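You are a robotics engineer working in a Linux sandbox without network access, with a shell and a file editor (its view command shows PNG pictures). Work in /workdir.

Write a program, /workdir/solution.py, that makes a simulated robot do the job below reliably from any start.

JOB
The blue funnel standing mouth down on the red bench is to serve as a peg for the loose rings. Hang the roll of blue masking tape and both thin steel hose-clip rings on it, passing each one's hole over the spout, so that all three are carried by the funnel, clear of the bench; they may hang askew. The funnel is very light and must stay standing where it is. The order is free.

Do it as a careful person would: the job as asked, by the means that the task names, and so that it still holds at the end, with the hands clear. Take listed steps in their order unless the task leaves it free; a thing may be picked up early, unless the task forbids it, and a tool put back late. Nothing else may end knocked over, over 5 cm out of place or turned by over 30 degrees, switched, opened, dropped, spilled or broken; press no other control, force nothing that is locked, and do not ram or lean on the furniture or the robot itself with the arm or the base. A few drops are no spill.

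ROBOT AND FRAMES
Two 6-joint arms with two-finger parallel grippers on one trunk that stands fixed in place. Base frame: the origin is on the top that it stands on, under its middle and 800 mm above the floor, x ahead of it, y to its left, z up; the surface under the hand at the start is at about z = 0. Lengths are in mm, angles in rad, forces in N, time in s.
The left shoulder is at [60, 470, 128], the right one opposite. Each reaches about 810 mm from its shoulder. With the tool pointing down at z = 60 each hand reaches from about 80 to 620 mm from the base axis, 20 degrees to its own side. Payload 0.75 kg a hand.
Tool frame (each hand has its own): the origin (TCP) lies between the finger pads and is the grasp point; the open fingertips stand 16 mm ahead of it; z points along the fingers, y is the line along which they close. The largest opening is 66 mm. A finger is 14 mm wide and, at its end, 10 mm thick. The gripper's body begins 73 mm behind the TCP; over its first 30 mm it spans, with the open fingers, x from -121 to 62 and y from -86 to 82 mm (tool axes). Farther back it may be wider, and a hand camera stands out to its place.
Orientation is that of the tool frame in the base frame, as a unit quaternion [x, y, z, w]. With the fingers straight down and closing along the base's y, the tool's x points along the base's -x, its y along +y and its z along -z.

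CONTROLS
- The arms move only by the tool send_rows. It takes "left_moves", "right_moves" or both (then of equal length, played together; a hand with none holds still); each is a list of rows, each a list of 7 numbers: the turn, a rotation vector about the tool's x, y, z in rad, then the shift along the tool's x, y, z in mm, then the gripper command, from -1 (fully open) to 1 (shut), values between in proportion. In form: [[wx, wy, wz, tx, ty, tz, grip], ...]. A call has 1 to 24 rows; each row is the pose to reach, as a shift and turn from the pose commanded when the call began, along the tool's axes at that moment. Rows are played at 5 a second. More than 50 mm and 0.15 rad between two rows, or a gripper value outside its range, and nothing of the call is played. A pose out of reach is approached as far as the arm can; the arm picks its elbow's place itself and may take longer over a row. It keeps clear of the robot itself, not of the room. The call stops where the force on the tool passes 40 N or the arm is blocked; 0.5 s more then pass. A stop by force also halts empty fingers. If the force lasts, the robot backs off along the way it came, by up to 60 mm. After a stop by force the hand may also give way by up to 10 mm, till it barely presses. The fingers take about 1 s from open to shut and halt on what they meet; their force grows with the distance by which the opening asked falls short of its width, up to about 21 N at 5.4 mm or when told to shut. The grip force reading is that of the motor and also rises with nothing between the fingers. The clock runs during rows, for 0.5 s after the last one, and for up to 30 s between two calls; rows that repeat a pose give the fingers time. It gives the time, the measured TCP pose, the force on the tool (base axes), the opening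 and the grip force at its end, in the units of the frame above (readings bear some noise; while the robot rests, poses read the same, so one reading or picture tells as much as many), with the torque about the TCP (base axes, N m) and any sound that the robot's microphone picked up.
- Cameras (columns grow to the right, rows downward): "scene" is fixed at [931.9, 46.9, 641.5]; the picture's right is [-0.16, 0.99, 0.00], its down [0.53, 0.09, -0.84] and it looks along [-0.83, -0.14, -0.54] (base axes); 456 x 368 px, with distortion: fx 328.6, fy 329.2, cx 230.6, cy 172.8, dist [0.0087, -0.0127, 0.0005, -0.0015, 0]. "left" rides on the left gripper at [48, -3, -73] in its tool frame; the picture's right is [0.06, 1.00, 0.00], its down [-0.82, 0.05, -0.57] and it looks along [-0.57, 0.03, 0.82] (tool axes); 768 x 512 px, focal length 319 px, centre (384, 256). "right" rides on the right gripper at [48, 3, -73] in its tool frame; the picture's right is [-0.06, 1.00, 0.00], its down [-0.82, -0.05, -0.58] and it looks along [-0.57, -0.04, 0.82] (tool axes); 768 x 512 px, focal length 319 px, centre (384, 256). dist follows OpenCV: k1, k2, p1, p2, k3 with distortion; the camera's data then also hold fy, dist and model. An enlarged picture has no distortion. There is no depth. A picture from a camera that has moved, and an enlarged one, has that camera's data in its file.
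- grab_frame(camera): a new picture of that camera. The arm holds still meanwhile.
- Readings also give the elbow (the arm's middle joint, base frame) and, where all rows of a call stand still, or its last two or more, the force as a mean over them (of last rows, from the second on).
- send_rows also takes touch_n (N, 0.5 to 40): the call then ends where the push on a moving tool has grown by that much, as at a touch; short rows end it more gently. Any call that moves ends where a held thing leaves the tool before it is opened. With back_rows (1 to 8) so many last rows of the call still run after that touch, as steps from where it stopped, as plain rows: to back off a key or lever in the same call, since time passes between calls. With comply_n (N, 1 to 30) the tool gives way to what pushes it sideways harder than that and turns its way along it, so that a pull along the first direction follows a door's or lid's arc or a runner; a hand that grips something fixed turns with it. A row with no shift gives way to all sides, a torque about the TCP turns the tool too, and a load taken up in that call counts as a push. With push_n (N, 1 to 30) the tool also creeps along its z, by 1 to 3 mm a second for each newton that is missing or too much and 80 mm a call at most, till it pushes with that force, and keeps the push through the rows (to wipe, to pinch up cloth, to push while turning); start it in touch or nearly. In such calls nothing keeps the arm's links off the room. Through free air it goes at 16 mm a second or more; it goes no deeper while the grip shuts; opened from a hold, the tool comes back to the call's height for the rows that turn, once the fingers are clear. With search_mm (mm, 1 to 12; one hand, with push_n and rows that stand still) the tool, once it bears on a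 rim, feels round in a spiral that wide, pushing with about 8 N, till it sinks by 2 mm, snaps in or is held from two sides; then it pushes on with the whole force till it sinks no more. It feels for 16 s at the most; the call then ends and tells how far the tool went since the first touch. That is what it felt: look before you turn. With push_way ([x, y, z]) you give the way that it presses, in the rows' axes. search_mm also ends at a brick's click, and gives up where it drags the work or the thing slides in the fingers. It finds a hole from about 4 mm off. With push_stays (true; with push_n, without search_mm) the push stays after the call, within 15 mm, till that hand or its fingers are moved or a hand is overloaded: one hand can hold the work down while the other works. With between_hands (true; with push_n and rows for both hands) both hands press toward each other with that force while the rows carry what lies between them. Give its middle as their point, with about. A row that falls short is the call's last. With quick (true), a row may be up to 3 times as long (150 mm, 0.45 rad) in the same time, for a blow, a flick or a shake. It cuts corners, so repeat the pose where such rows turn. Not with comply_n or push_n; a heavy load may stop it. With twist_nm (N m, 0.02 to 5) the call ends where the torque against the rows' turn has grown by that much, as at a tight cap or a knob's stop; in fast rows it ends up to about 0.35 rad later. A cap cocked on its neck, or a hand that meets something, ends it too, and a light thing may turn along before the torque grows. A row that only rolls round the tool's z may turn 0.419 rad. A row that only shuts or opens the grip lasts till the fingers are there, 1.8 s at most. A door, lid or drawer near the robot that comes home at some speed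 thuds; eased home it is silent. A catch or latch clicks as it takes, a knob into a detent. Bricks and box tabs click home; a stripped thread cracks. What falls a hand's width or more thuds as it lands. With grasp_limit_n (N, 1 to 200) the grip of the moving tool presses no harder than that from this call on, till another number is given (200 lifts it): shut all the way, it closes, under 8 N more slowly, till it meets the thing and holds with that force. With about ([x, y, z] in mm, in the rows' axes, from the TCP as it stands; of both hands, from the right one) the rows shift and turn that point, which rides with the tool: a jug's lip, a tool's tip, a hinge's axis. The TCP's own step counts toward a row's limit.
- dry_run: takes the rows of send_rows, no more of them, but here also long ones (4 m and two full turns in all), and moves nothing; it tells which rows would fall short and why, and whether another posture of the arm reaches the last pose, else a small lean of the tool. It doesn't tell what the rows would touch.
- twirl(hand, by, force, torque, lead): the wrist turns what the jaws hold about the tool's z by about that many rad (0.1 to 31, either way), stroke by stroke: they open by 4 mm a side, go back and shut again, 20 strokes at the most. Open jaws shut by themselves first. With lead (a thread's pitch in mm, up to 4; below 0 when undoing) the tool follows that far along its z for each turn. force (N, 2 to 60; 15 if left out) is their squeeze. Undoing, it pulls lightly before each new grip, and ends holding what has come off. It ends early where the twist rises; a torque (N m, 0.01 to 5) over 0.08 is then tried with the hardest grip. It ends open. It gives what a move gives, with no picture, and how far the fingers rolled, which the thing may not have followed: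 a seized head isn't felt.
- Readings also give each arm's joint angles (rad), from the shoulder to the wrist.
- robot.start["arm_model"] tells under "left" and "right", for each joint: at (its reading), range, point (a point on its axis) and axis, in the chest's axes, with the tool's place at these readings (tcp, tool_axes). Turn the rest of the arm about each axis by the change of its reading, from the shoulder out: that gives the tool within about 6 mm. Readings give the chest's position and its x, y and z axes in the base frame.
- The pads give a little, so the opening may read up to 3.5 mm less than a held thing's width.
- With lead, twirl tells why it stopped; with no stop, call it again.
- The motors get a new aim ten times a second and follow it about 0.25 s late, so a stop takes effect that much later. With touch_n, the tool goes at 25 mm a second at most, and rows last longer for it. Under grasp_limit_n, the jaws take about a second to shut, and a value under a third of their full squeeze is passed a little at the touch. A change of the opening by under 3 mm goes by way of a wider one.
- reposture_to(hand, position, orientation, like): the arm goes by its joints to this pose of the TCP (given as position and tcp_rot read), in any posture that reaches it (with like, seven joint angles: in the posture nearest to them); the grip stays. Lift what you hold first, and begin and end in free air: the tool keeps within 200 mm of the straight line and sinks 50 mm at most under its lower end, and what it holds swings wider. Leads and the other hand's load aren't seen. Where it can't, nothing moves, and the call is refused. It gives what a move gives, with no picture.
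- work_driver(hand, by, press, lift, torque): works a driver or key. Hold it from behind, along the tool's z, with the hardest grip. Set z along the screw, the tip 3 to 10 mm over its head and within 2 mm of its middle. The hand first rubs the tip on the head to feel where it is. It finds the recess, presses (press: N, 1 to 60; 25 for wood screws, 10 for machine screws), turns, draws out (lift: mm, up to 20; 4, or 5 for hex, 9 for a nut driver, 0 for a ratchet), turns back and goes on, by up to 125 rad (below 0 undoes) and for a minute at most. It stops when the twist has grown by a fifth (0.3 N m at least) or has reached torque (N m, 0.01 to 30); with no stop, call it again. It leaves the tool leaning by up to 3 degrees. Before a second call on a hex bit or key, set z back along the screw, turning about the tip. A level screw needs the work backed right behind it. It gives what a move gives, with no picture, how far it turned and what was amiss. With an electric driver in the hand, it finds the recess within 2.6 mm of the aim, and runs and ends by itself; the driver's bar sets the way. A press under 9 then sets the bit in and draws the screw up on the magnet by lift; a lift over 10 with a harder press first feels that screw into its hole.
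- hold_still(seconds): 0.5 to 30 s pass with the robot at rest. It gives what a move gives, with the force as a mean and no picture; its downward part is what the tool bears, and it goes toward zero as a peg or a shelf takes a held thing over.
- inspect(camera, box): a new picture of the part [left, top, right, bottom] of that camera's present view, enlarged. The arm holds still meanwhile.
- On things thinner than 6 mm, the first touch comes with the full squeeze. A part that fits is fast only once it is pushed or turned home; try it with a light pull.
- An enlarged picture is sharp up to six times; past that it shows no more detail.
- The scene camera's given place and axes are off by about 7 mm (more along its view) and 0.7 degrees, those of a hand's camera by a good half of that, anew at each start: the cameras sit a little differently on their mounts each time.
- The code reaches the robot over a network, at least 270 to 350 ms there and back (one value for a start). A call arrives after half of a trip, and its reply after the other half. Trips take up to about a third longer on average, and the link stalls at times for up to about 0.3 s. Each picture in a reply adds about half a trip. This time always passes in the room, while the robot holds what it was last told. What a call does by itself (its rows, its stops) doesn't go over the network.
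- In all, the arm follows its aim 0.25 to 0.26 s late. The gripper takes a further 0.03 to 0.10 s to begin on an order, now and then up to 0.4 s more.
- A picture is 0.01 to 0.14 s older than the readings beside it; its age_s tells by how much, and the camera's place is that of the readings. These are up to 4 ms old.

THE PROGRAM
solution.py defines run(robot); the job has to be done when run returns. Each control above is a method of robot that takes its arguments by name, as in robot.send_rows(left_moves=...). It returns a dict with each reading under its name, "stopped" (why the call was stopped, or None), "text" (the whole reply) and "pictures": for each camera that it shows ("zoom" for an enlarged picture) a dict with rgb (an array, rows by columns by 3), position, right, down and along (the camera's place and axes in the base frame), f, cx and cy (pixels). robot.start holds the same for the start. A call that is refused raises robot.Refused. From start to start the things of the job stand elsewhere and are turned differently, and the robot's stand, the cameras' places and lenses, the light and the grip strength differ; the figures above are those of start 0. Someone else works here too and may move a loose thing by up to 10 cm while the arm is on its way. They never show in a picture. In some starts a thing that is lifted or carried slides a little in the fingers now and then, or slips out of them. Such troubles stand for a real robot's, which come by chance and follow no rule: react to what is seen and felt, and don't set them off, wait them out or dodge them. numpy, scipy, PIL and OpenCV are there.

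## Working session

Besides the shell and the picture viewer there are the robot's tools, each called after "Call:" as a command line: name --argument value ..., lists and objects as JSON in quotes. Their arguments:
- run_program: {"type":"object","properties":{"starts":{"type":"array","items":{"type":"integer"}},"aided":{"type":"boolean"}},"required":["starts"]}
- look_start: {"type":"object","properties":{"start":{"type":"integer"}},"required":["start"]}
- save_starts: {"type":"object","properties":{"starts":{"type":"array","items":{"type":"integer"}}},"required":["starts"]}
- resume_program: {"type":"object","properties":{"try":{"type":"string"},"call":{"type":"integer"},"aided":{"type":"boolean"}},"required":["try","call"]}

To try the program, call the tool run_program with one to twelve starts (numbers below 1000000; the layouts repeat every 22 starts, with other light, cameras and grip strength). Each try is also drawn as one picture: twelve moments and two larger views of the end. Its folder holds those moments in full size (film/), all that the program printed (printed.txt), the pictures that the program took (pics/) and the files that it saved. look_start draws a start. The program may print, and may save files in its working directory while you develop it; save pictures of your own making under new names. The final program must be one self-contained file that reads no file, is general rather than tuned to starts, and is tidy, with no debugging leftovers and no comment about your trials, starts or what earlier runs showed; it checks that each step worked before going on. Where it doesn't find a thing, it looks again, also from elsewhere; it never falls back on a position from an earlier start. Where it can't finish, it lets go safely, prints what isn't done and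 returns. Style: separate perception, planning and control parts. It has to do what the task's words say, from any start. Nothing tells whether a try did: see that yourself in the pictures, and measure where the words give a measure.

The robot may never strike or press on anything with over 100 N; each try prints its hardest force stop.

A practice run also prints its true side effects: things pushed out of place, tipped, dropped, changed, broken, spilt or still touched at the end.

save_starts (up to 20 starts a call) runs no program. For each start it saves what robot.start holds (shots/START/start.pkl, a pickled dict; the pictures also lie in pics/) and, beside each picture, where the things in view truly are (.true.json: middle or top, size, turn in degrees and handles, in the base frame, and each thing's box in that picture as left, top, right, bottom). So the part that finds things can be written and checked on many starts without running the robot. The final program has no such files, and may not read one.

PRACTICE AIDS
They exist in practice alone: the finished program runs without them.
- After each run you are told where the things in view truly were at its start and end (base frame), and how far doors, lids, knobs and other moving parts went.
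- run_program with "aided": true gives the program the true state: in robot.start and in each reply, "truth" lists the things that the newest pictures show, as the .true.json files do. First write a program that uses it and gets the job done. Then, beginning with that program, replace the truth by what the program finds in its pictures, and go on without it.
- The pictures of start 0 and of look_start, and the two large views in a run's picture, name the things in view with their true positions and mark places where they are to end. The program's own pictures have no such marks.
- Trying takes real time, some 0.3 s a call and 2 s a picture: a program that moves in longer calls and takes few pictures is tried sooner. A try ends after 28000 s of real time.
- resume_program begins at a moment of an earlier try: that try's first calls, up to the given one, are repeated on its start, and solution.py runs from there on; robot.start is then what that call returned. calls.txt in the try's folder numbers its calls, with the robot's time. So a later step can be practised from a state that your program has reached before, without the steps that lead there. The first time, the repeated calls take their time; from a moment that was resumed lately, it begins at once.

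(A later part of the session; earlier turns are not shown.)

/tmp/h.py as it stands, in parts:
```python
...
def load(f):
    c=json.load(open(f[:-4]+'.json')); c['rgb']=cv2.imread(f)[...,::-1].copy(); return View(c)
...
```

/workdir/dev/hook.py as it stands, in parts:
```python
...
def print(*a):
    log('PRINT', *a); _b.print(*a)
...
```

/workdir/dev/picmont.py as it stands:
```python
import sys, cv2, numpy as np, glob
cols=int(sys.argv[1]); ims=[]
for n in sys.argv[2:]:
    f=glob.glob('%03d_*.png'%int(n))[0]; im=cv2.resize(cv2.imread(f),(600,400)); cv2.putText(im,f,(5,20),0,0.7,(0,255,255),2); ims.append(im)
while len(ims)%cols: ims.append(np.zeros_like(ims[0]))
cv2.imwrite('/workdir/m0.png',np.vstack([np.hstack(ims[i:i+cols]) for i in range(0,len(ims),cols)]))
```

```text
truly, at the end (base frame, mm): masking tape middle [183.0, 273.0, 47.0], turned 171.0 degrees; funnel middle [196.0, 275.0, 63.0], turned 6.0 degrees; hose clip middle [184.0, 278.0, 74.0], turned 47.0 degrees; hose clip middle [179.0, 280.0, 65.0], turned -127.0 degrees; pink shop rag middle [404.0, -405.0, 14.0]; wire brush middle [305.0, -515.0, 20.0], turned -86.0 degrees; parts scale tare button middle [489.0, -555.0, 19.0], slid to -0.0 (shut 0.0, open 2.0); grease brush middle [410.0, -610.0, 5.0], turned -82.0 degrees; parts scale middle [575.0, -500.0, 9.0], turned -90.0 degrees; vernier gauge middle [207.0, -501.0, 3.0], turned -87.0 degrees; vernier slider middle [213.0, -455.0, 4.0], slid to 30.0 (shut 0.0, open 150.0); measuring jug middle [605.0, -325.0, 73.0], turned -20.0 degrees; C-clamp screw middle [278.0, -277.0, 13.0], turned to 0.0 degrees (shut 0.0, open 16920.0); tin of brake grease middle [515.0, -230.0, 15.0], turned -80.0 degrees; black charger clamp middle [497.0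, 446.0, 12.0], turned 56.0 degrees; black worn brake pad middle [195.0, -280.0, 5.0], turned -97.0 degrees
truly, parts that move: parts scale tare button slides from 0 (shut) to 2 (open) mm: -0 at the start, -0 to -0 on the way, -0 at the end; vernier slider slides from 0 (shut) to 150 (open) mm: 30 at the start, 30 to 30 on the way, 30 at the end; C-clamp screw turns from 0 (shut) to 16920 (open) degrees: 0 at the start, 0 to 0 on the way, 0 at the end; old rusty brake caliper left sleeve slides from 0 (shut) to 58 (open) mm: 0 at the start, 0 to 0 on the way, 0 at the end; old dirty brake caliper right sleeve slides from 0 (shut) to 58 (open) mm: 0 at the start, 0 to 0 on the way, 0 at the end; old dirty brake caliper bleed screw turns from 0 (shut) to 90 (open) degrees: 0 at the start, 0 to 0 on the way, 0 at the end; old dirty brake caliper piston slides from 0 (shut) to 16 (open) mm: 8.4 at the start, 8.4 to 8.4 on the way, 8.4 at the end; old rusty brake caliper piston slides from 0 (shut) to 16 (open) mm: 8.4 at the start, 8.4 to 8.4 on the way, 8.4 at the end
Trying again: stopped in row 10 (left hand): the held thing left the tool.
Done: roll of tape, 1 of 1 seen hanging on the funnel.
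Done: hose clip, 2 of 2 seen hanging on the funnel.

start 150: the program ran to its end; ended at 1080 s after 305 calls; force stops 0; side effects: none; picture: runs/058_start150/film.png
truly, at the start (base frame, mm): masking tape middle [246.0, 251.0, 13.0], turned -120.0 degrees; funnel middle [200.0, 90.0, 63.0], turned -90.0 degrees; hose clip middle [103.0, 68.0, 6.0], turned 84.0 degrees; hose clip middle [81.0, 145.0, 6.0], turned 154.0 degrees; C-clamp screw middle [278.0, -477.0, 13.0], turned to 0.0 degrees (shut 0.0, open 16920.0); tin of brake grease middle [515.0, -430.0, 15.0], turned -80.0 degrees; pink shop rag middle [404.0, -605.0, 14.0]; caliper guide pin middle [435.0, -329.0, 7.0], turned -99.0 degrees; C-clamp foot middle [274.0, -371.0, 13.0], slid to 0.0 (shut 0.0, open 118.0); measuring jug middle [605.0, -525.0, 73.0], turned -20.0 degrees; blue C-clamp middle [307.0, -318.0, 13.0], turned -88.0 degrees; lid middle [650.0, -385.0, 216.0], turned -82.0 degrees; black worn brake pad middle [195.0, -480.0, 5.0], turned -97.0 degrees; brake fluid bottle middle [650.0, -385.0, 112.0], turned -82.0 degrees; rusty worn brake pad middle [200.0, -305.0, 5.0], turned -82.0 degrees; steel parts dish middle [530.0, -240.0, 21.0], turned -90.0 degrees
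truly, at the end (base frame, mm): masking tape middle [201.0, 98.0, 46.0], turned -115.0 degrees; funnel middle [196.0, 86.0, 63.0], turned -91.0 degrees; hose clip middle [52.0, 8.0, 6.0], turned 31.0 degrees; hose clip middle [206.0, 94.0, 64.0], turned -109.0 degrees; C-clamp screw middle [278.0, -477.0, 13.0], turned to 0.0 degrees (shut 0.0, open 16920.0); tin of brake grease middle [515.0, -430.0, 15.0], turned -80.0 degrees; pink shop rag middle [404.0, -605.0, 14.0]; caliper guide pin middle [435.0, -329.0, 7.0], turned -99.0 degrees; C-clamp foot middle [274.0, -371.0, 13.0], slid to 0.0 (shut 0.0, open 118.0); measuring jug middle [605.0, -525.0, 73.0], turned -20.0 degrees; blue C-clamp middle [307.0, -318.0, 13.0], turned -88.0 degrees; lid middle [650.0, -385.0, 216.0], turned -82.0 degrees; old dirty brake caliper piston middle [263.0, 429.0, 37.0], slid to 8.4 (shut 0.0, open 16.0); old dirty brake caliper left sleeve middle [292.0, 476.0, 35.0], slid to 0.0 (shut 0.0, open 58.0); black worn brake pad middle [195.0, -480.0, 5.0], turned -97.0 degrees; old dirty brake caliper middle [264.0, 429.0, 36.0], turned -94.0 degrees
truly, parts that move: C-clamp screw turns from 0 (shut) to 16920 (open) degrees: 0 at the start, 0 to 0 on the way, 0 at the end; C-clamp foot slides from 0 (shut) to 118 (open) mm: 0 at the start, 0 to 0 on the way, 0 at the end; old dirty brake caliper piston slides from 0 (shut) to 16 (open) mm: 8.4 at the start, 8.4 to 8.4 on the way, 8.4 at the end; old dirty brake caliper right sleeve slides from 0 (shut) to 58 (open) mm: 0 at the start, 0 to 0 on the way, 0 at the end; old dirty brake caliper bleed screw turns from 0 (shut) to 90 (open) degrees: 0 at the start, 0 to 0 on the way, 0 at the end; old dirty brake caliper left sleeve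 slides from 0 (shut) to 58 (open) mm: 0 at the start, 0 to 0 on the way, 0 at the end; old rusty brake caliper piston slides from 0 (shut) to 16 (open) mm: 8.4 at the start, 8.4 to 8.4 on the way, 8.4 at the end; old rusty brake caliper left sleeve slides from 0 (shut) to 58 (open) mm: 0 at the start, 0 to 0 on the way, 0 at the end
Trying again: the hose clip is not where it was.
Trying again: there is no way to take the hose clip.
Trying again: stopped in row 9 (left hand): the held thing left the tool.
Trying again: there is no way to take the hose clip.
Trying again: there is no way to take the hose clip.
Trying again: there is no way to take the hose clip.
Trying again: there is no way to take the hose clip.
Trying again: there is no way to take the hose clip.
Trying again: there is no way to take the hose clip.
Trying again: there is no way to take the hose clip.
Trying again: there is no way to take the hose clip.
Trying again: there is no way to take the hose clip.
Trying again: there is no way to take the hose clip.
Trying again: there is no way to take the hose clip.
Trying again: there is no way to take the hose clip.
Trying again: there is no way to take the hose clip.
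Trying again: there is no way to take the hose clip.
Trying again: there is no way to take the hose clip.
Trying again: there is no way to take the hose clip.
Trying again: there is no way to take the hose clip.
Trying again: there is no way to take the hose clip.
Done: roll of tape, 1 of 1 seen hanging on the funnel.
Not done: hose clip, 1 of 2 seen hanging on the funnel.

start 151: the program ran to its end; ended at 411 s after 138 calls; force stops 0; side effects: none; picture: runs/058_start151/film.png
truly, at the start (base frame, mm): masking tape middle [254.0, 253.0, 13.0], turned 153.0 degrees; funnel middle [177.0, 81.0, 63.0], turned -169.0 degrees; hose clip middle [107.0, -120.0, 6.0], turned -21.0 degrees; hose clip middle [44.0, 185.0, 6.0], turned 68.0 degrees; C-clamp screw middle [278.0, -477.0, 13.0], turned to 0.0 degrees (shut 0.0, open 16920.0); tin of brake grease middle [515.0, -430.0, 15.0], turned -80.0 degrees; pink shop rag middle [404.0, -605.0, 14.0]; caliper guide pin middle [435.0, -329.0, 7.0], turned -99.0 degrees; measuring jug middle [605.0, -525.0, 73.0], turned -20.0 degrees; C-clamp foot middle [274.0, -371.0, 13.0], slid to 0.0 (shut 0.0, open 118.0); blue C-clamp middle [307.0, -318.0, 13.0], turned -88.0 degrees; spray button middle [441.0, 523.0, 214.0], slid to -0.0 (shut 0.0, open 3.0); old dirty brake caliper right sleeve middle [285.0, 379.0, 35.0], slid to 0.0 (shut 0.0, open 58.0); old dirty brake caliper piston middle [263.0, 429.0, 37.0], slid to 8.4 (shut 0.0, open 16.0); black worn brake pad middle [195.0, -480.0, 5.0], turned -97.0 degrees; old dirty brake caliper bleed screw middle [333.0, 402.0, 39.0], turned to 0.0 degrees (shut 0.0, open 90.0)
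truly, at the end (base frame, mm): masking tape middle [189.0, 83.0, 45.0], turned 100.0 degrees; funnel middle [181.0, 80.0, 63.0], turned -169.0 degrees; hose clip middle [196.0, 72.0, 76.0], turned 18.0 degrees; hose clip middle [196.0, 72.0, 65.0], turned 26.0 degrees; spray button middle [441.0, 523.0, 214.0], slid to -0.0 (shut 0.0, open 3.0); old dirty brake caliper bleed screw middle [333.0, 402.0, 39.0], turned to 0.0 degrees (shut 0.0, open 90.0); brake cleaner can middle [441.0, 523.0, 103.0], turned -160.0 degrees; old dirty brake caliper piston middle [263.0, 429.0, 37.0], slid to 8.4 (shut 0.0, open 16.0); old dirty brake caliper left sleeve middle [292.0, 476.0, 35.0], slid to 0.0 (shut 0.0, open 58.0); old dirty brake caliper middle [264.0, 429.0, 36.0], turned -94.0 degrees; clean new outer brake pad middle [442.0, 407.0, 41.0], turned -110.0 degrees; C-clamp foot middle [274.0, -371.0, 13.0], slid to 0.0 (shut 0.0, open 118.0); blue C-clamp middle [307.0, -318.0, 13.0], turned -88.0 degrees; clean new inner brake pad middle [486.0, 391.0, 41.0], turned -110.0 degrees; C-clamp screw middle [278.0, -477.0, 13.0], turned to 0.0 degrees (shut 0.0, open 16920.0); caliper guide pin middle [435.0, -329.0, 7.0], turned -99.0 degrees
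truly, parts that move: C-clamp screw turns from 0 (shut) to 16920 (open) degrees: 0 at the start, 0 to 0 on the way, 0 at the end; C-clamp foot slides from 0 (shut) to 118 (open) mm: 0 at the start, 0 to 0 on the way, 0 at the end; spray button slides from 0 (shut) to 3 (open) mm: -0 at the start, -0 to -0 on the way, -0 at the end; old dirty brake caliper right sleeve slides from 0 (shut) to 58 (open) mm: 0 at the start, 0 to 0 on the way, 0 at the end; old dirty brake caliper piston slides from 0 (shut) to 16 (open) mm: 8.4 at the start, 8.4 to 8.4 on the way, 8.4 at the end; old dirty brake caliper bleed screw turns from 0 (shut) to 90 (open) degrees: 0 at the start, 0 to 0 on the way, 0 at the end; old dirty brake caliper left sleeve slides from 0 (shut) to 58 (open) mm: 0 at the start, 0 to 0 on the way, 0 at the end; vernier slider slides from 0 (shut) to 150 (open) mm: 30 at the start, 30 to 30 on the way, 30 at the end
Done: roll of tape, 1 of 1 seen hanging on the funnel.
Done: hose clip, 2 of 2 seen hanging on the funnel.

start 152: the program ran to its end; ended at 445 s after 144 calls; force stops 0; side effects: none; picture: runs/058_start152/film.png
truly, at the start (base frame, mm): masking tape middle [221.0, 268.0, 13.0], turned -15.0 degrees; funnel middle [207.0, 93.0, 63.0], turned 84.0 degrees; hose clip middle [122.0, -93.0, 6.0], turned 95.0 degrees; hose clip middle [56.0, 226.0, 6.0], turned 29.0 degrees; C-clamp screw middle [278.0, -477.0, 13.0], turned to 0.0 degrees (shut 0.0, open 16920.0); tin of brake grease middle [515.0, -430.0, 15.0], turned -80.0 degrees; pink shop rag middle [404.0, -605.0, 14.0]; caliper guide pin middle [435.0, -329.0, 7.0], turned -99.0 degrees; C-clamp foot middle [274.0, -371.0, 13.0], slid to 0.0 (shut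 0.0, open 118.0); measuring jug middle [605.0, -525.0, 73.0], turned -20.0 degrees; blue C-clamp middle [307.0, -318.0, 13.0], turned -88.0 degrees; lid middle [650.0, -385.0, 216.0], turned -82.0 degrees; black worn brake pad middle [195.0, -480.0, 5.0], turned -97.0 degrees; brake fluid bottle middle [650.0, -385.0, 112.0], turned -82.0 degrees; rusty worn brake pad middle [200.0, -305.0, 5.0], turned -82.0 degrees; steel parts dish middle [530.0, -240.0, 21.0], turned -90.0 degrees
truly, at the end (base frame, mm): masking tape middle [211.0, 80.0, 45.0], turned -34.0 degrees; funnel middle [213.0, 90.0, 63.0], turned 86.0 degrees; hose clip middle [216.0, 88.0, 65.0], turned 162.0 degrees; hose clip middle [217.0, 72.0, 74.0], turned 53.0 degrees; old dirty brake caliper right sleeve middle [285.0, 379.0, 35.0], slid to 0.0 (shut 0.0, open 58.0); brake cleaner can middle [441.0, 523.0, 103.0], turned -160.0 degrees; old dirty brake caliper piston middle [263.0, 429.0, 37.0], slid to 8.4 (shut 0.0, open 16.0); old dirty brake caliper middle [264.0, 429.0, 36.0], turned -94.0 degrees; clean new outer brake pad middle [442.0, 407.0, 41.0], turned -110.0 degrees; C-clamp foot middle [274.0, -371.0, 13.0], slid to 0.0 (shut 0.0, open 118.0); clean new inner brake pad middle [486.0, 391.0, 41.0], turned -110.0 degrees; blue C-clamp middle [307.0, -318.0, 13.0], turned -88.0 degrees; C-clamp screw middle [278.0, -477.0, 13.0], turned to 0.0 degrees (shut 0.0, open 16920.0); red charger clamp middle [643.0, 352.0, 235.0], turned 25.0 degrees; grey-brown brake caliper middle [504.0, 384.0, 36.0], turned -110.0 degrees; red clamp lever middle [640.0, 351.0, 208.0], turned to 5.7 degrees (shut 0.0, open 24.0)
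truly, parts that move: C-clamp screw turns from 0 (shut) to 16920 (open) degrees: 0 at the start, 0 to 0 on the way, 0 at the end; C-clamp foot slides from 0 (shut) to 118 (open) mm: 0 at the start, 0 to 0 on the way, 0 at the end; old dirty brake caliper piston slides from 0 (shut) to 16 (open) mm: 8.4 at the start, 8.4 to 8.4 on the way, 8.4 at the end; old dirty brake caliper right sleeve slides from 0 (shut) to 58 (open) mm: 0 at the start, 0 to 0 on the way, 0 at the end; old dirty brake caliper bleed screw turns from 0 (shut) to 90 (open) degrees: 0 at the start, 0 to 0 on the way, 0 at the end; old dirty brake caliper left sleeve slides from 0 (shut) to 58 (open) mm: 0 at the start, 0 to 0 on the way, 0 at the end; old rusty brake caliper left sleeve slides from 0 (shut) to 58 (open) mm: 0 at the start, 0 to 0 on the way, 0 at the end; old rusty brake caliper piston slides from 0 (shut) to 16 (open) mm: 8.4 at the start, 8.4 to 8.4 on the way, 8.4 at the end
Trying again: the roll of tape is not where it was.
Done: roll of tape, 1 of 1 seen hanging on the funnel.
Done: hose clip, 2 of 2 seen hanging on the funnel.

start 153: the program ran to its end; ended at 464 s after 152 calls; force stops 0; side effects: none; picture: runs/058_start153/film.png
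truly, at the start (base frame, mm): masking tape middle [271.0, 427.0, 13.0], turned -164.0 degrees; funnel middle [206.0, 249.0, 63.0], turned 33.0 degrees; hose clip middle [24.0, 163.0, 6.0], turned 140.0 degrees; hose clip middle [60.0, 370.0, 6.0], turned -73.0 degrees; pink shop rag middle [404.0, -405.0, 14.0]; wire brush middle [305.0, -515.0, 20.0], turned -86.0 degrees; parts scale tare button middle [489.0, -555.0, 19.0], slid to -0.0 (shut 0.0, open 2.0); grease brush middle [410.0, -610.0, 5.0], turned -82.0 degrees; parts scale middle [575.0, -500.0, 9.0], turned -90.0 degrees; vernier gauge middle [207.0, -501.0, 3.0], turned -87.0 degrees; vernier slider middle [213.0, -455.0, 4.0], slid to 30.0 (shut 0.0, open 150.0); measuring jug middle [605.0, -325.0, 73.0], turned -20.0 degrees; C-clamp screw middle [278.0, -277.0, 13.0], turned to 0.0 degrees (shut 0.0, open 16920.0); tin of brake grease middle [515.0, -230.0, 15.0], turned -80.0 degrees; old rusty brake caliper left sleeve middle [293.0, 118.0, 35.0], slid to 0.0 (shut 0.0, open 58.0); black worn brake pad middle [195.0, -280.0, 5.0], turned -97.0 degrees
truly, at the end (base frame, mm): masking tape middle [202.0, 242.0, 45.0], turned 95.0 degrees; funnel middle [213.0, 248.0, 63.0], turned 33.0 degrees; hose clip middle [197.0, 249.0, 65.0], turned -133.0 degrees; hose clip middle [209.0, 237.0, 76.0], turned 14.0 degrees; pink shop rag middle [404.0, -405.0, 14.0]; wire brush middle [305.0, -515.0, 20.0], turned -86.0 degrees; parts scale tare button middle [489.0, -555.0, 19.0], slid to -0.0 (shut 0.0, open 2.0); grease brush middle [410.0, -610.0, 5.0], turned -82.0 degrees; parts scale middle [575.0, -500.0, 9.0], turned -90.0 degrees; vernier gauge middle [207.0, -501.0, 3.0], turned -87.0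 degrees; vernier slider middle [213.0, -455.0, 4.0], slid to 30.0 (shut 0.0, open 150.0); measuring jug middle [605.0, -325.0, 73.0], turned -20.0 degrees; C-clamp screw middle [278.0, -277.0, 13.0], turned to 0.0 degrees (shut 0.0, open 16920.0); tin of brake grease middle [515.0, -230.0, 15.0], turned -80.0 degrees; black charger clamp middle [497.0, 446.0, 12.0], turned 56.0 degrees; black worn brake pad middle [195.0, -280.0, 5.0], turned -97.0 degrees
truly, parts that move: parts scale tare button slides from 0 (shut) to 2 (open) mm: -0 at the start, -0 to -0 on the way, -0 at the end; vernier slider slides from 0 (shut) to 150 (open) mm: 30 at the start, 30 to 30 on the way, 30 at the end; C-clamp screw turns from 0 (shut) to 16920 (open) degrees: 0 at the start, 0 to 0 on the way, 0 at the end; old rusty brake caliper left sleeve slides from 0 (shut) to 58 (open) mm: 0 at the start, 0 to 0 on the way, 0 at the end; old dirty brake caliper right sleeve slides from 0 (shut) to 58 (open) mm: 0 at the start, 0 to 0 on the way, 0 at the end; old dirty brake caliper bleed screw turns from 0 (shut) to 90 (open) degrees: 0 at the start, 0 to 0 on the way, 0 at the end; old dirty brake caliper piston slides from 0 (shut) to 16 (open) mm: 8.4 at the start, 8.4 to 8.4 on the way, 8.4 at the end; old rusty brake caliper piston slides from 0 (shut) to 16 (open) mm: 8.4 at the start, 8.4 to 8.4 on the way, 8.4 at the end
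Done: roll of tape, 1 of 1 seen hanging on the funnel.
Done: hose clip, 2 of 2 seen hanging on the funnel.
```

```bash
cd /workdir/runs/058_start150; ls pics | grep png | tr '\n' ' ' | sed 's/.png//g' | cut -c1-800; cd pics; python3 /workdir/dev/picmont.py 4 $(ls | grep png | awk -F_ '$1>=5{print $1+0}' | sed -n '2,3p;7,20p' | tr '\n' ' ')
```

```text
000_left 000_right 000_scene 002_left 005_left 006_zoom 009_left 012_left 015_left 018_left 021_left 022_zoom 028_left 029_zoom 037_zoom 040_zoom 044_left 045_zoom 058_left 059_zoom 063_left 064_zoom 067_left 068_zoom 071_left 072_zoom 077_zoom 079_zoom 082_zoom 084_zoom 087_zoom 091_left 094_zoom 099_zoom 107_zoom 110_left 111_zoom 114_left 115_zoom 119_zoom 121_zoom 123_zoom 126_zoom 130_zoom 141_left 142_zoom 145_left 146_zoom 150_left 151_zoom 155_zoom 157_zoom 159_zoom 162_zoom 166_zoom 169_left 172_zoom 181_zoom 188_zoom 191_left 192_zoom 196_left 197_zoom 200_left 201_zoom 205_left 206_zoom 209_left 210_zoom 214_left 215_zoom 218_left 219_zoom 223_left 224_zoom 227_left 228_zoom 232_left 233_zoom 234_zoom 237_left 238_zoom 242_left 243_zoom 246_left 247_zoom 250_left 251_zoom 255_le
```

View /workdir/m0.png

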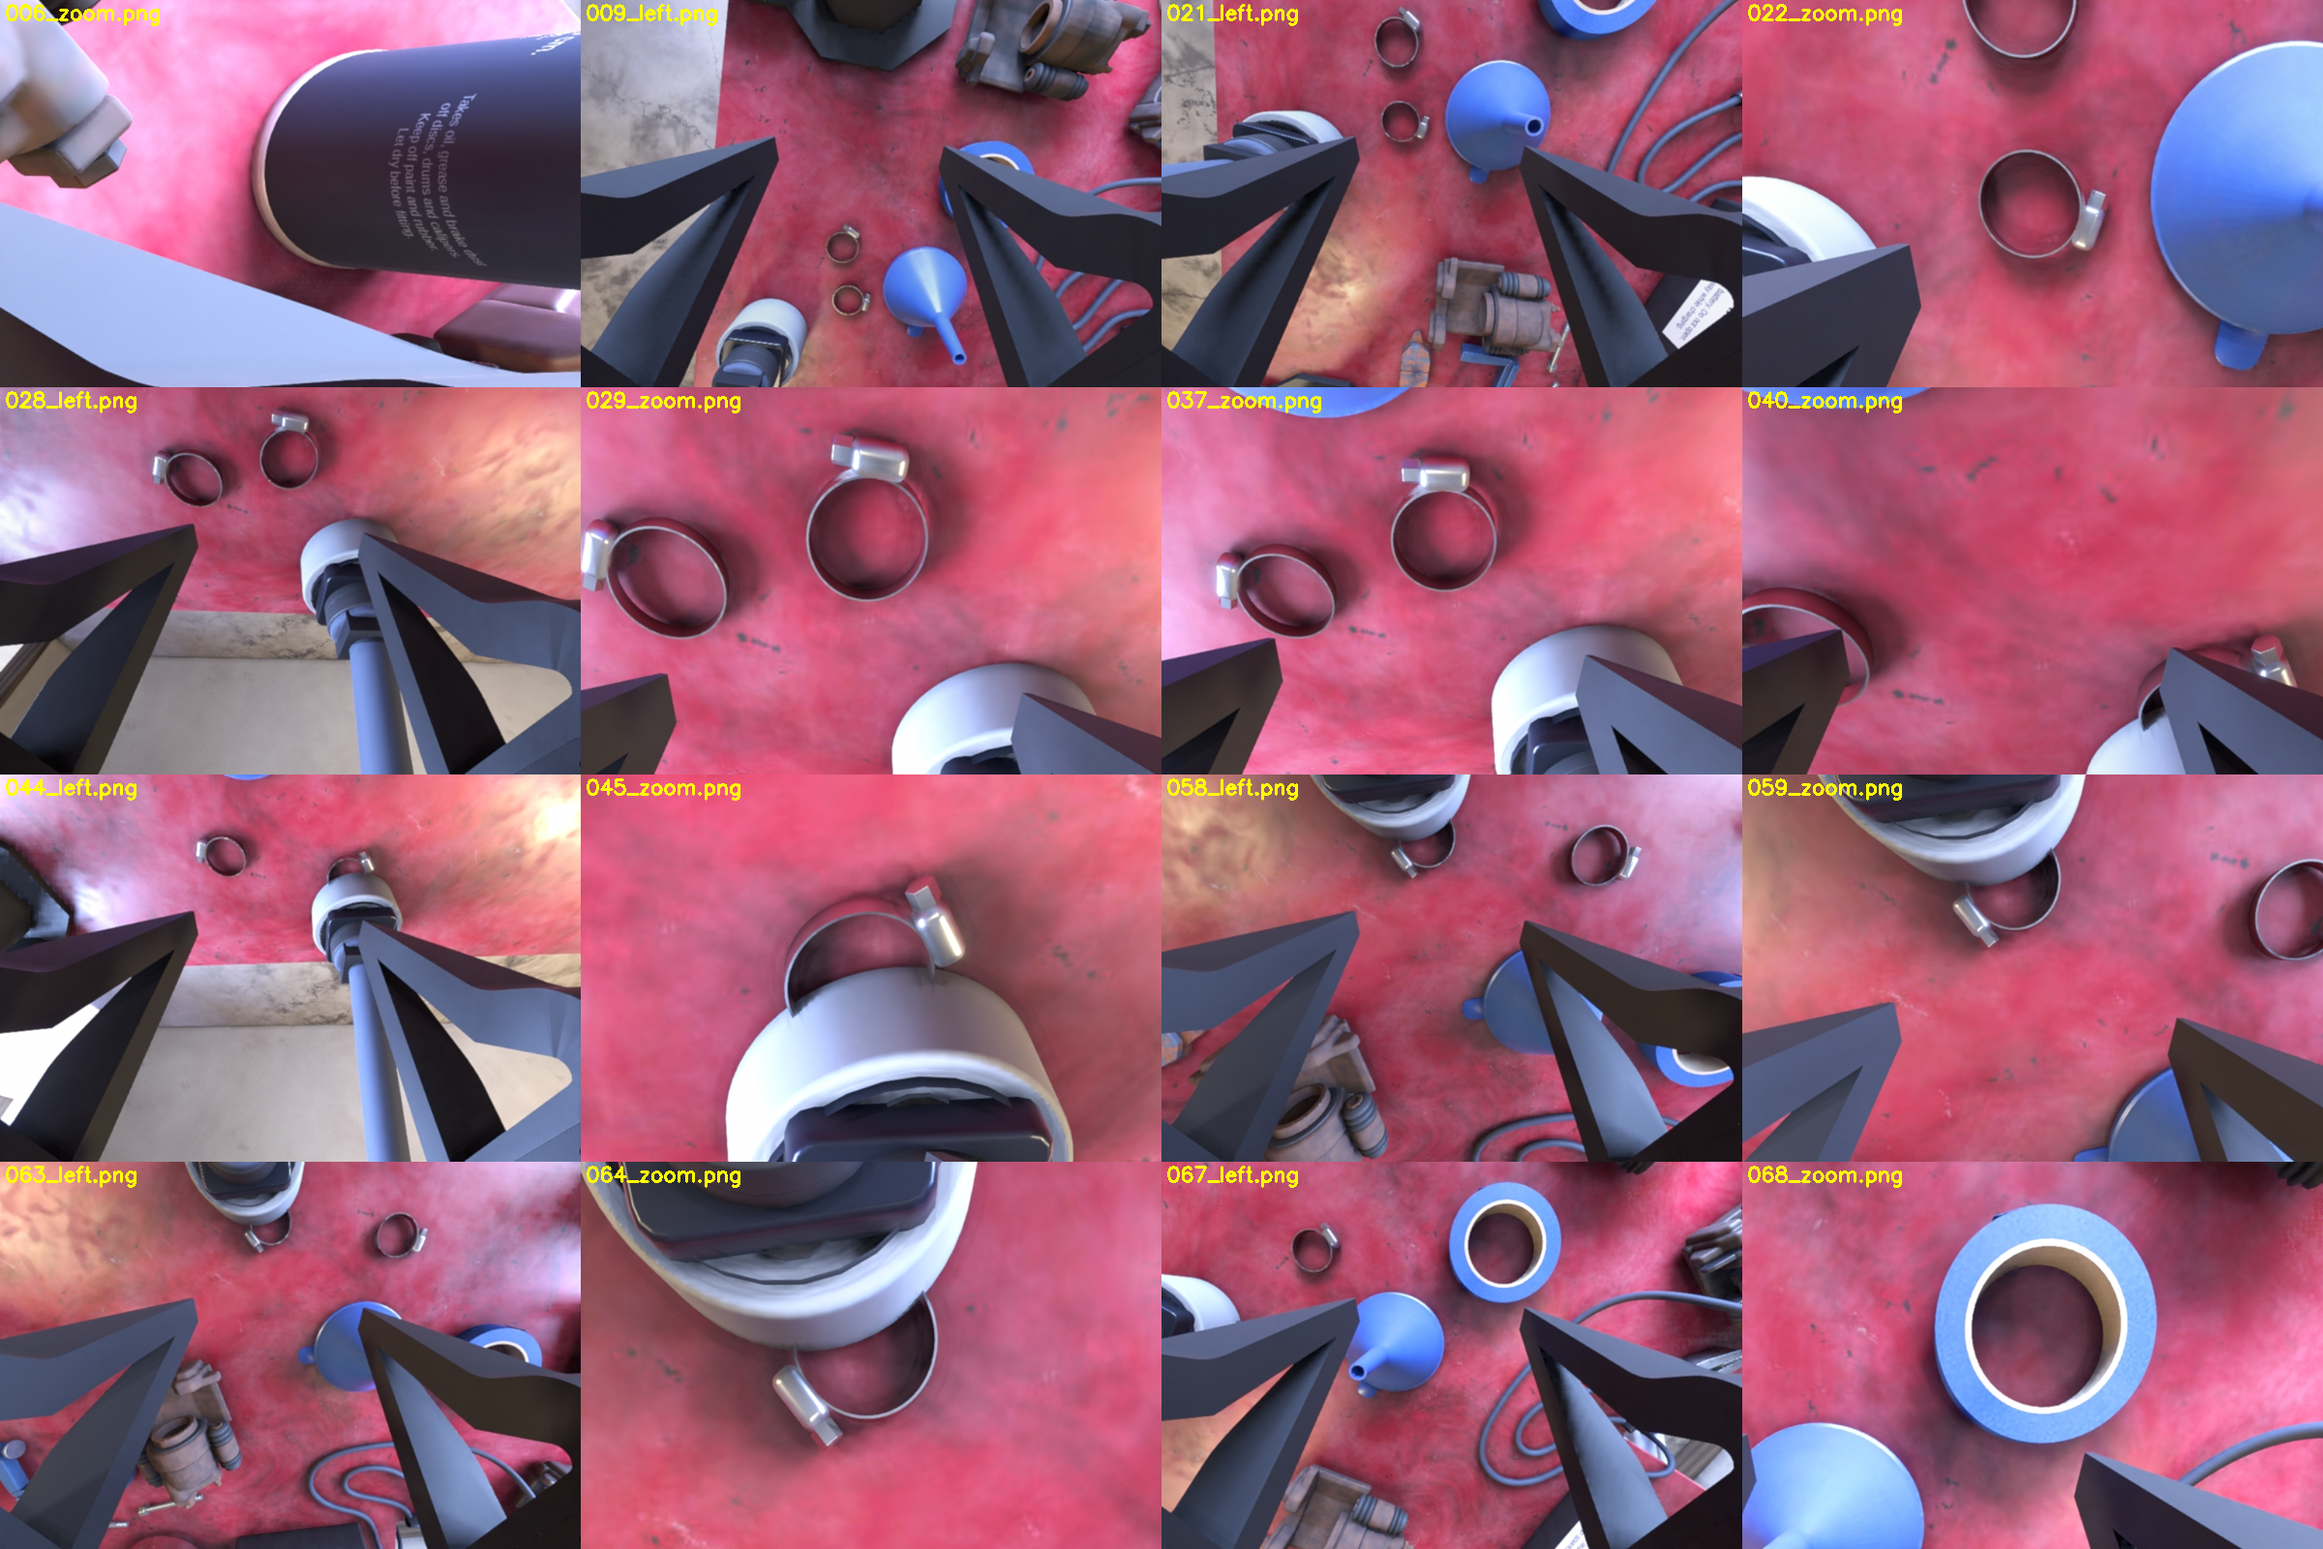

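```bash
cd /workdir; md5sum solution.py; wc -l solution.py; python3 -m py_compile solution.py && echo compiles; grep -n -E "open\(|np\.load|pickle|imwrite|\.save\(|truth|runs/|start [0-9]" solution.py | head; ls runs | tail -14
```

```text
cca3d4e75858b8d5a80b0ac10b91e3e4  solution.py
1880 solution.py
compiles
056_start3
057_start0
057_start138
058_start143
058_start144
058_start145
058_start146
058_start147
058_start148
058_start149
058_start150
058_start151
058_start152
058_start153
```

```bash
cd /workdir; for s in 143 145 150; do echo "== $s"; cat runs/058_start$s/printed.txt | head -30; done; ls runs/058_start143; grep -n -i -E "stop" runs/058_start143/calls.txt | head
```

```text
== 143
Trying again: the hose clip is held only by its edge.
Trying again: stopped in row 1 (left hand): the force on the tool passed its limit at 48 N (the readings are from after the stop).
Done: roll of tape, 1 of 1 seen hanging on the funnel.
Done: hose clip, 2 of 2 seen hanging on the funnel.
== 145
Trying again: the roll of tape is not where it was.
Trying again: the spout is not seen.
Trying again: stopped in row 19 (left hand): the held thing left the tool.
Done: roll of tape, 1 of 1 seen hanging on the funnel.
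Done: hose clip, 2 of 2 seen hanging on the funnel.
== 150
Trying again: the hose clip is not where it was.
Trying again: there is no way to take the hose clip.
Trying again: stopped in row 9 (left hand): the held thing left the tool.
Trying again: there is no way to take the hose clip.
Trying again: there is no way to take the hose clip.
Trying again: there is no way to take the hose clip.
Trying again: there is no way to take the hose clip.
Trying again: there is no way to take the hose clip.
Trying again: there is no way to take the hose clip.
Trying again: there is no way to take the hose clip.
Trying again: there is no way to take the hose clip.
Trying again: there is no way to take the hose clip.
Trying again: there is no way to take the hose clip.
Trying again: there is no way to take the hose clip.
Trying again: there is no way to take the hose clip.
Trying again: there is no way to take the hose clip.
Trying again: there is no way to take the hose clip.
Trying again: there is no way to take the hose clip.
Trying again: there is no way to take the hose clip.
Trying again: there is no way to take the hose clip.
Trying again: there is no way to take the hose clip.
Done: roll of tape, 1 of 1 seen hanging on the funnel.
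Not done: hose clip, 1 of 2 seen hanging on the funnel.
calls.txt
film
film.png
pics
printed.txt
solution.py
```

```bash
cd /workdir; wc -l runs/058_start143/calls.txt; cut -c1-170 runs/058_start143/calls.txt | sed -n 1,140p | awk '{print}' | tail -100; ls runs/058_start143/pics | grep png | tr '\n' ' '
```

```text
204 runs/058_start143/calls.txt
41 175.9 s grab_frame
42 176.8 s inspect
43 182.1 s dry_run
44 183.6 s send_rows
45 184.0 s inspect
46 189.9 s send_rows
47 190.2 s inspect
48 194.8 s send_rows
49 195.2 s inspect
50 199.9 s send_rows
51 201.2 s send_rows
52 201.5 s inspect
53 205.5 s send_rows
54 207.5 s send_rows
55 209.8 s send_rows
56 210.2 s inspect
57 222.8 s send_rows
58 227.1 s send_rows
59 232.4 s send_rows
60 235.1 s send_rows
61 237.2 s send_rows
62 239.0 s send_rows
63 242.5 s send_rows
64 245.0 s send_rows
65 280.6 s send_rows
66 286.4 s send_rows
67 286.7 s grab_frame
68 292.2 s send_rows
69 292.6 s grab_frame
70 293.9 s inspect
71 298.6 s dry_run
72 304.4 s send_rows
73 308.0 s send_rows
74 308.4 s grab_frame
75 309.1 s inspect
76 313.7 s dry_run
77 315.3 s send_rows
78 316.6 s send_rows
79 317.0 s inspect
80 319.9 s send_rows
81 320.3 s inspect
82 322.6 s send_rows
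83 323.0 s inspect
84 325.6 s send_rows
85 326.0 s inspect
86 328.6 s send_rows
87 330.9 s send_rows
88 331.3 s inspect
89 336.6 s dry_run
90 342.3 s send_rows
91 346.0 s send_rows
92 346.4 s grab_frame
93 352.8 s send_rows
94 354.6 s send_rows
95 354.9 s inspect
96 360.8 s send_rows
97 362.9 s send_rows
98 365.4 s send_rows
99 366.6 s send_rows
100 367.0 s inspect
101 373.6 s send_rows
102 375.2 s send_rows
103 378.8 s send_rows
104 380.9 s send_rows
105 382.8 s send_rows
106 387.0 s send_rows
107 387.4 s inspect
108 396.7 s dry_run
109 400.2 s send_rows
110 400.6 s grab_frame
111 401.4 s inspect
112 406.8 s dry_run
113 408.1 s send_rows
114 408.4 s inspect
115 414.1 s send_rows
116 414.4 s inspect
117 418.4 s send_rows
118 418.8 s inspect
119 423.4 s send_rows
120 423.7 s inspect
121 427.8 s send_rows
122 435.4 s send_rows
123 436.5 s reposture_to
124 439.4 s send_rows
125 442.2 s send_rows
126 444.3 s send_rows
127 446.2 s send_rows
128 449.7 s send_rows
129 452.2 s send_rows
130 456.9 s send_rows
131 457.2 s grab_frame
132 458.9 s inspect
133 463.6 s dry_run
134 469.3 s send_rows
135 470.6 s send_rows
136 471.0 s grab_frame
137 471.8 s inspect
138 475.5 s dry_run
139 477.0 s send_rows
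140 477.4 s inspect
000_left.png 000_right.png 000_scene.png 002_left.png 005_left.png 006_zoom.png 009_left.png 012_left.png 015_left.png 018_left.png 019_zoom.png 025_left.png 026_zoom.png 031_zoom.png 034_zoom.png 036_zoom.png 038_zoom.png 042_zoom.png 055_left.png 056_zoom.png 060_zoom.png 062_zoom.png 065_zoom.png 068_zoom.png 073_zoom.png 087_left.png 089_left.png 090_zoom.png 095_left.png 096_zoom.png 101_zoom.png 103_zoom.png 105_zoom.png 107_zoom.png 110_zoom.png 115_left.png 119_zoom.png 124_zoom.png 132_zoom.png 136_left.png 137_zoom.png 140_zoom.png 142_zoom.png 145_zoom.png 147_zoom.png 159_left.png 160_zoom.png 165_left.png 166_zoom.png 169_zoom.png 171_zoom.png 173_zoom.png 176_zoom.png 180_zoom.png 183_left.png 186_zoom.png 193_zoom.png 199_zoom.png 203_left.png 204_zoom.png 207_zoom.png 209_zoom.png 211_zoom.png 213_zoom.png 218_zoom.png 222_left.png 225_zoom.png 231_zoom.png 237_zoom.png 
```

View /workdir/runs/058_start143/film.png

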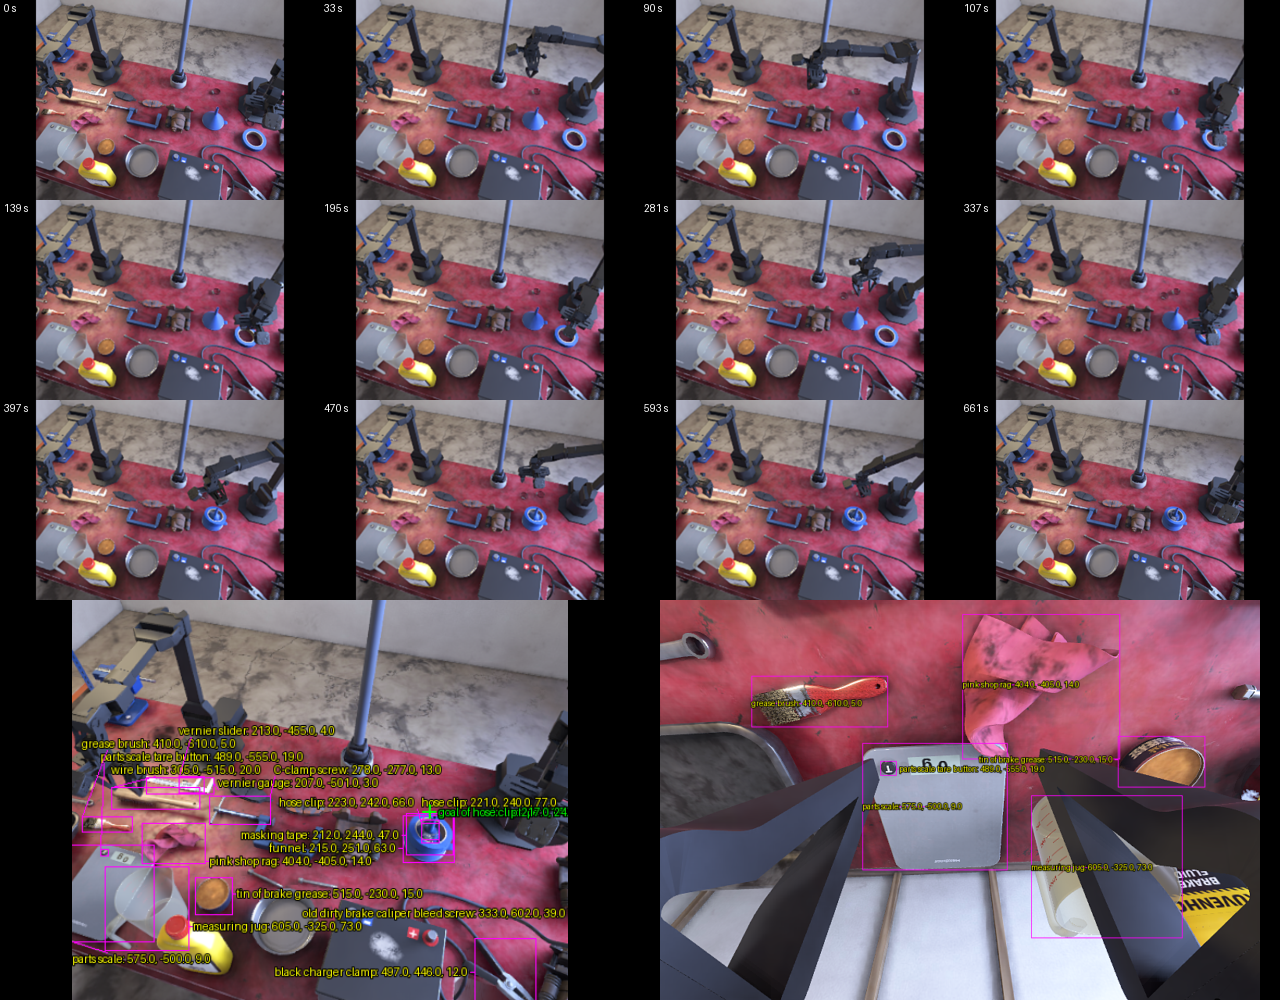

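```bash
cd /workdir/runs/058_start143/pics; python3 /workdir/dev/picmont.py 4 25 26 31 34 36 38 42 55 56 60 62 65 68 73 87 89; sed -n 14,42p ../calls.txt | tr '\n' ';'; for n in 031 034 036 038 042 060 062 065 068 073; do python3 - <<E
import json
d=json.load(open("${n}_zoom.json"))
print("$n",[round(x) for x in d["position"]],[round(x,2) for x in d["along"]])
E
done
```

```text
14 58.8 s inspect;15 89.3 s dry_run;16 95.1 s send_rows;17 95.4 s grab_frame;18 96.2 s inspect;19 100.4 s dry_run;20 102.2 s send_rows;21 103.8 s send_rows;22 104.2 s inspect;23 107.0 s send_rows;24 107.5 s inspect;25 109.6 s send_rows;26 110.0 s inspect;27 112.5 s send_rows;28 112.9 s inspect;29 115.2 s send_rows;30 117.5 s send_rows;31 117.9 s inspect;32 128.6 s send_rows;33 131.5 s send_rows;34 133.6 s send_rows;35 135.3 s send_rows;36 138.8 s send_rows;37 141.1 s send_rows;38 143.7 s send_rows;39 171.6 s dry_run;40 175.5 s send_rows;41 175.9 s grab_frame;42 176.8 s inspect;031 [244, 389, 210] [0.51, 0.16, -0.84]
034 [239, 391, 146] [0.51, 0.16, -0.85]
036 [241, 392, 123] [0.5, 0.17, -0.85]
038 [241, 391, 102] [0.51, 0.16, -0.85]
042 [243, 391, 136] [0.51, 0.15, -0.85]
060 [214, 429, 209] [0.2, -0.06, -0.98]
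062 [186, 429, 150] [0.2, -0.05, -0.98]
065 [170, 437, 130] [0.22, -0.08, -0.97]
068 [163, 442, 110] [0.23, -0.11, -0.97]
073 [176, 442, 141] [0.21, -0.11, -0.97]
```

View /workdir/m0.png

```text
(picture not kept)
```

```bash
cd /workdir/runs/058_start143/pics; python3 /workdir/dev/picmont.py 4 110 115 119 124 132 136 137 140 142 145 147 159 160 165 166 180; sed -n 140,204p ../calls.txt | tr '\n' ';'; for n in 110 119 124 132 137 140 142 145 147 160 166 180; do python3 - <<E
import json
d=json.load(open("${n}_zoom.json"))
print("$n",[round(x) for x in d["position"]],[round(x,2) for x in d["along"]])
E
done
```

```text
140 477.4 s inspect;141 481.7 s send_rows;142 482.0 s inspect;143 485.6 s send_rows;144 485.9 s inspect;145 490.3 s send_rows;146 491.6 s send_rows;147 492.0 s inspect;148 495.2 s send_rows;149 497.5 s send_rows;150 497.9 s inspect;151 503.2 s dry_run;152 507.9 s send_rows;153 508.3 s grab_frame;154 515.0 s send_rows;155 516.6 s send_rows;156 517.0 s inspect;157 524.0 s send_rows;158 526.2 s send_rows;159 527.5 s send_rows;160 528.8 s send_rows;161 530.7 s send_rows;162 531.1 s inspect;163 537.8 s send_rows;164 539.6 s send_rows;165 542.7 s send_rows;166 544.4 s send_rows;167 548.8 s send_rows;168 549.1 s inspect;169 561.9 s dry_run;170 565.4 s send_rows;171 565.8 s grab_frame;172 566.6 s inspect;173 570.8 s dry_run;174 572.4 s send_rows;175 572.8 s inspect;176 576.4 s send_rows;177 576.8 s inspect;178 581.0 s send_rows;179 581.5 s inspect;180 586.2 s send_rows;181 586.6 s inspect;182 590.5 s send_rows;183 592.4 s send_rows;184 594.6 s send_rows;185 595.0 s inspect;186 600.6 s dry_run;187 606.3 s send_rows;188 607.6 s send_rows;189 608.0 s grab_frame;190 613.5 s send_rows;191 615.2 s send_rows;192 615.5 s inspect;193 621.9 s send_rows;194 623.9 s send_rows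;195 625.8 s send_rows;196 627.1 s send_rows;197 627.4 s inspect;198 633.3 s send_rows;199 635.2 s send_rows;200 638.1 s send_rows;201 639.8 s send_rows;202 644.2 s send_rows;203 644.6 s inspect;204 660.8 s send_rows;110 [242, 351, 135] [0.49, 0.23, -0.84]
119 [162, 316, 237] [-0.02, -0.59, -0.8]
124 [169, 316, 181] [-0.01, -0.59, -0.81]
132 [216, 245, 302] [0.14, -0.14, -0.98]
137 [-1, 253, 205] [0.4, -0.21, -0.89]
140 [4, 261, 208] [0.39, -0.21, -0.9]
142 [3, 271, 148] [0.37, -0.23, -0.9]
145 [-5, 260, 121] [0.4, -0.2, -0.9]
147 [-10, 262, 100] [0.4, -0.2, -0.89]
160 [154, 201, 287] [0.1, -0.17, -0.98]
166 [45, 171, 204] [0.4, 0.2, -0.89]
180 [39, 167, 131] [0.43, 0.18, -0.88]
```

View /workdir/m0.png

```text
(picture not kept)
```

```bash
cd /workdir; cp solution.py dev/final_058.py; grep -n -E "^class |^def |    def " solution.py | sed -n '/class Hand\|class Arm/,$p' | head -90
```

```text
1190:class Hand:
1193:    def __init__(self, robot, side):
1205:    def read(self, reply):
1212:    def rows(self, commands):
1217:    def call(self, control, **arguments):
1223:    def send(self, commands):
1238:    def restate_command(self):
1248:    def follow(self, path):
1267:    def play(self):
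1271:    def move(self, goal, step=20.0, tolerance=np.inf):
1282:    def travel(self, goal, step=40.0):
1291:    def come_down(self, goal, step, tolerance):
1296:    def ease_off(self):
1302:    def rise(self):
1307:    def reachable(self, way, ends):
1313:    def way_to(self, goal):
1318:    def room_at(self, goal, way, shifts):
1323:    def edge_in(self, goal):
1332:    def set_opening(self, opening):
1338:    def look(self, point=None, half_width=None):
1361:class Bench:
1364:    def __init__(self, shoulders):
1375:    def tip(self):
1378:    def missing(self, kind):
1381:    def note_spout(self, view, slack):
1388:    def on_funnel(self, ring):
1391:    def believes(self, ring):
1399:    def recall(self, kind, ring):
1403:    def forget(self, kind, ring):
1406:    def remember(self, kind, ring):
1411:    def guesses(self, ring, errors):
1417:    def foreseen(self, hung):
1423:    def obstacles(self, place, radius):
1433:class Job:
1436:    def __init__(self, robot):
1450:    def look_closely(self, kind, ring, slack):
1456:    def scan(self):
1473:    def survey(self, lookouts, enough=lambda: False):
1481:    def use(self, hand):
1489:    def hands_in_turn(self):
1492:    def search(self, enough):
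1503:    def widen_search(self, kind):
1510:    def funnel_views(self):
1523:    def inspect_funnel(self, kind):
1541:    def failures(self, ring):
1545:    def grasps(self, hand, kind, ring):
1552:    def choose_hand(self, kind, ring):
1554:        def cost(hand):
1561:    def choose_grasp(self, kind, guesses, near=None):
1577:    def look_again(self, kind, ring, slack):
1586:    def look_with_funnel(self, kind, ring):
1597:    def hover_over(self, kind, ring):
1618:    def approach(self, grasp, ring):
1641:    def pick(self, kind, ring):
1660:    def tip_over(self, clip):
1676:    def holds_something(self):
1679:    def check_hold(self, view=None):
1692:    def release_depth(self):
1697:    def choose_carry(self):
1706:    def vantage(self, axes, tip, height, margin, choice):
1710:    def carry_to_spout(self):
1725:    def check_ring_and_spout(self, tip, slack):
1734:    def close_in(self, axes, tip):
1746:    def hang(self):
1764:    def let_go(self):
1772:    def put_down(self):
1785:    def recover(self):
1796:    def park(self):
1801:    def urgency(self, ring):
1805:    def hang_next(self, kind):
1824:    def hardship(self, clip, bench):
1831:    def move_aside(self, kind, ring):
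1836:    def free_next(self):
1851:    def repeat(self, attempt, times):
1861:    def run(self):
1879:def run(robot):
```

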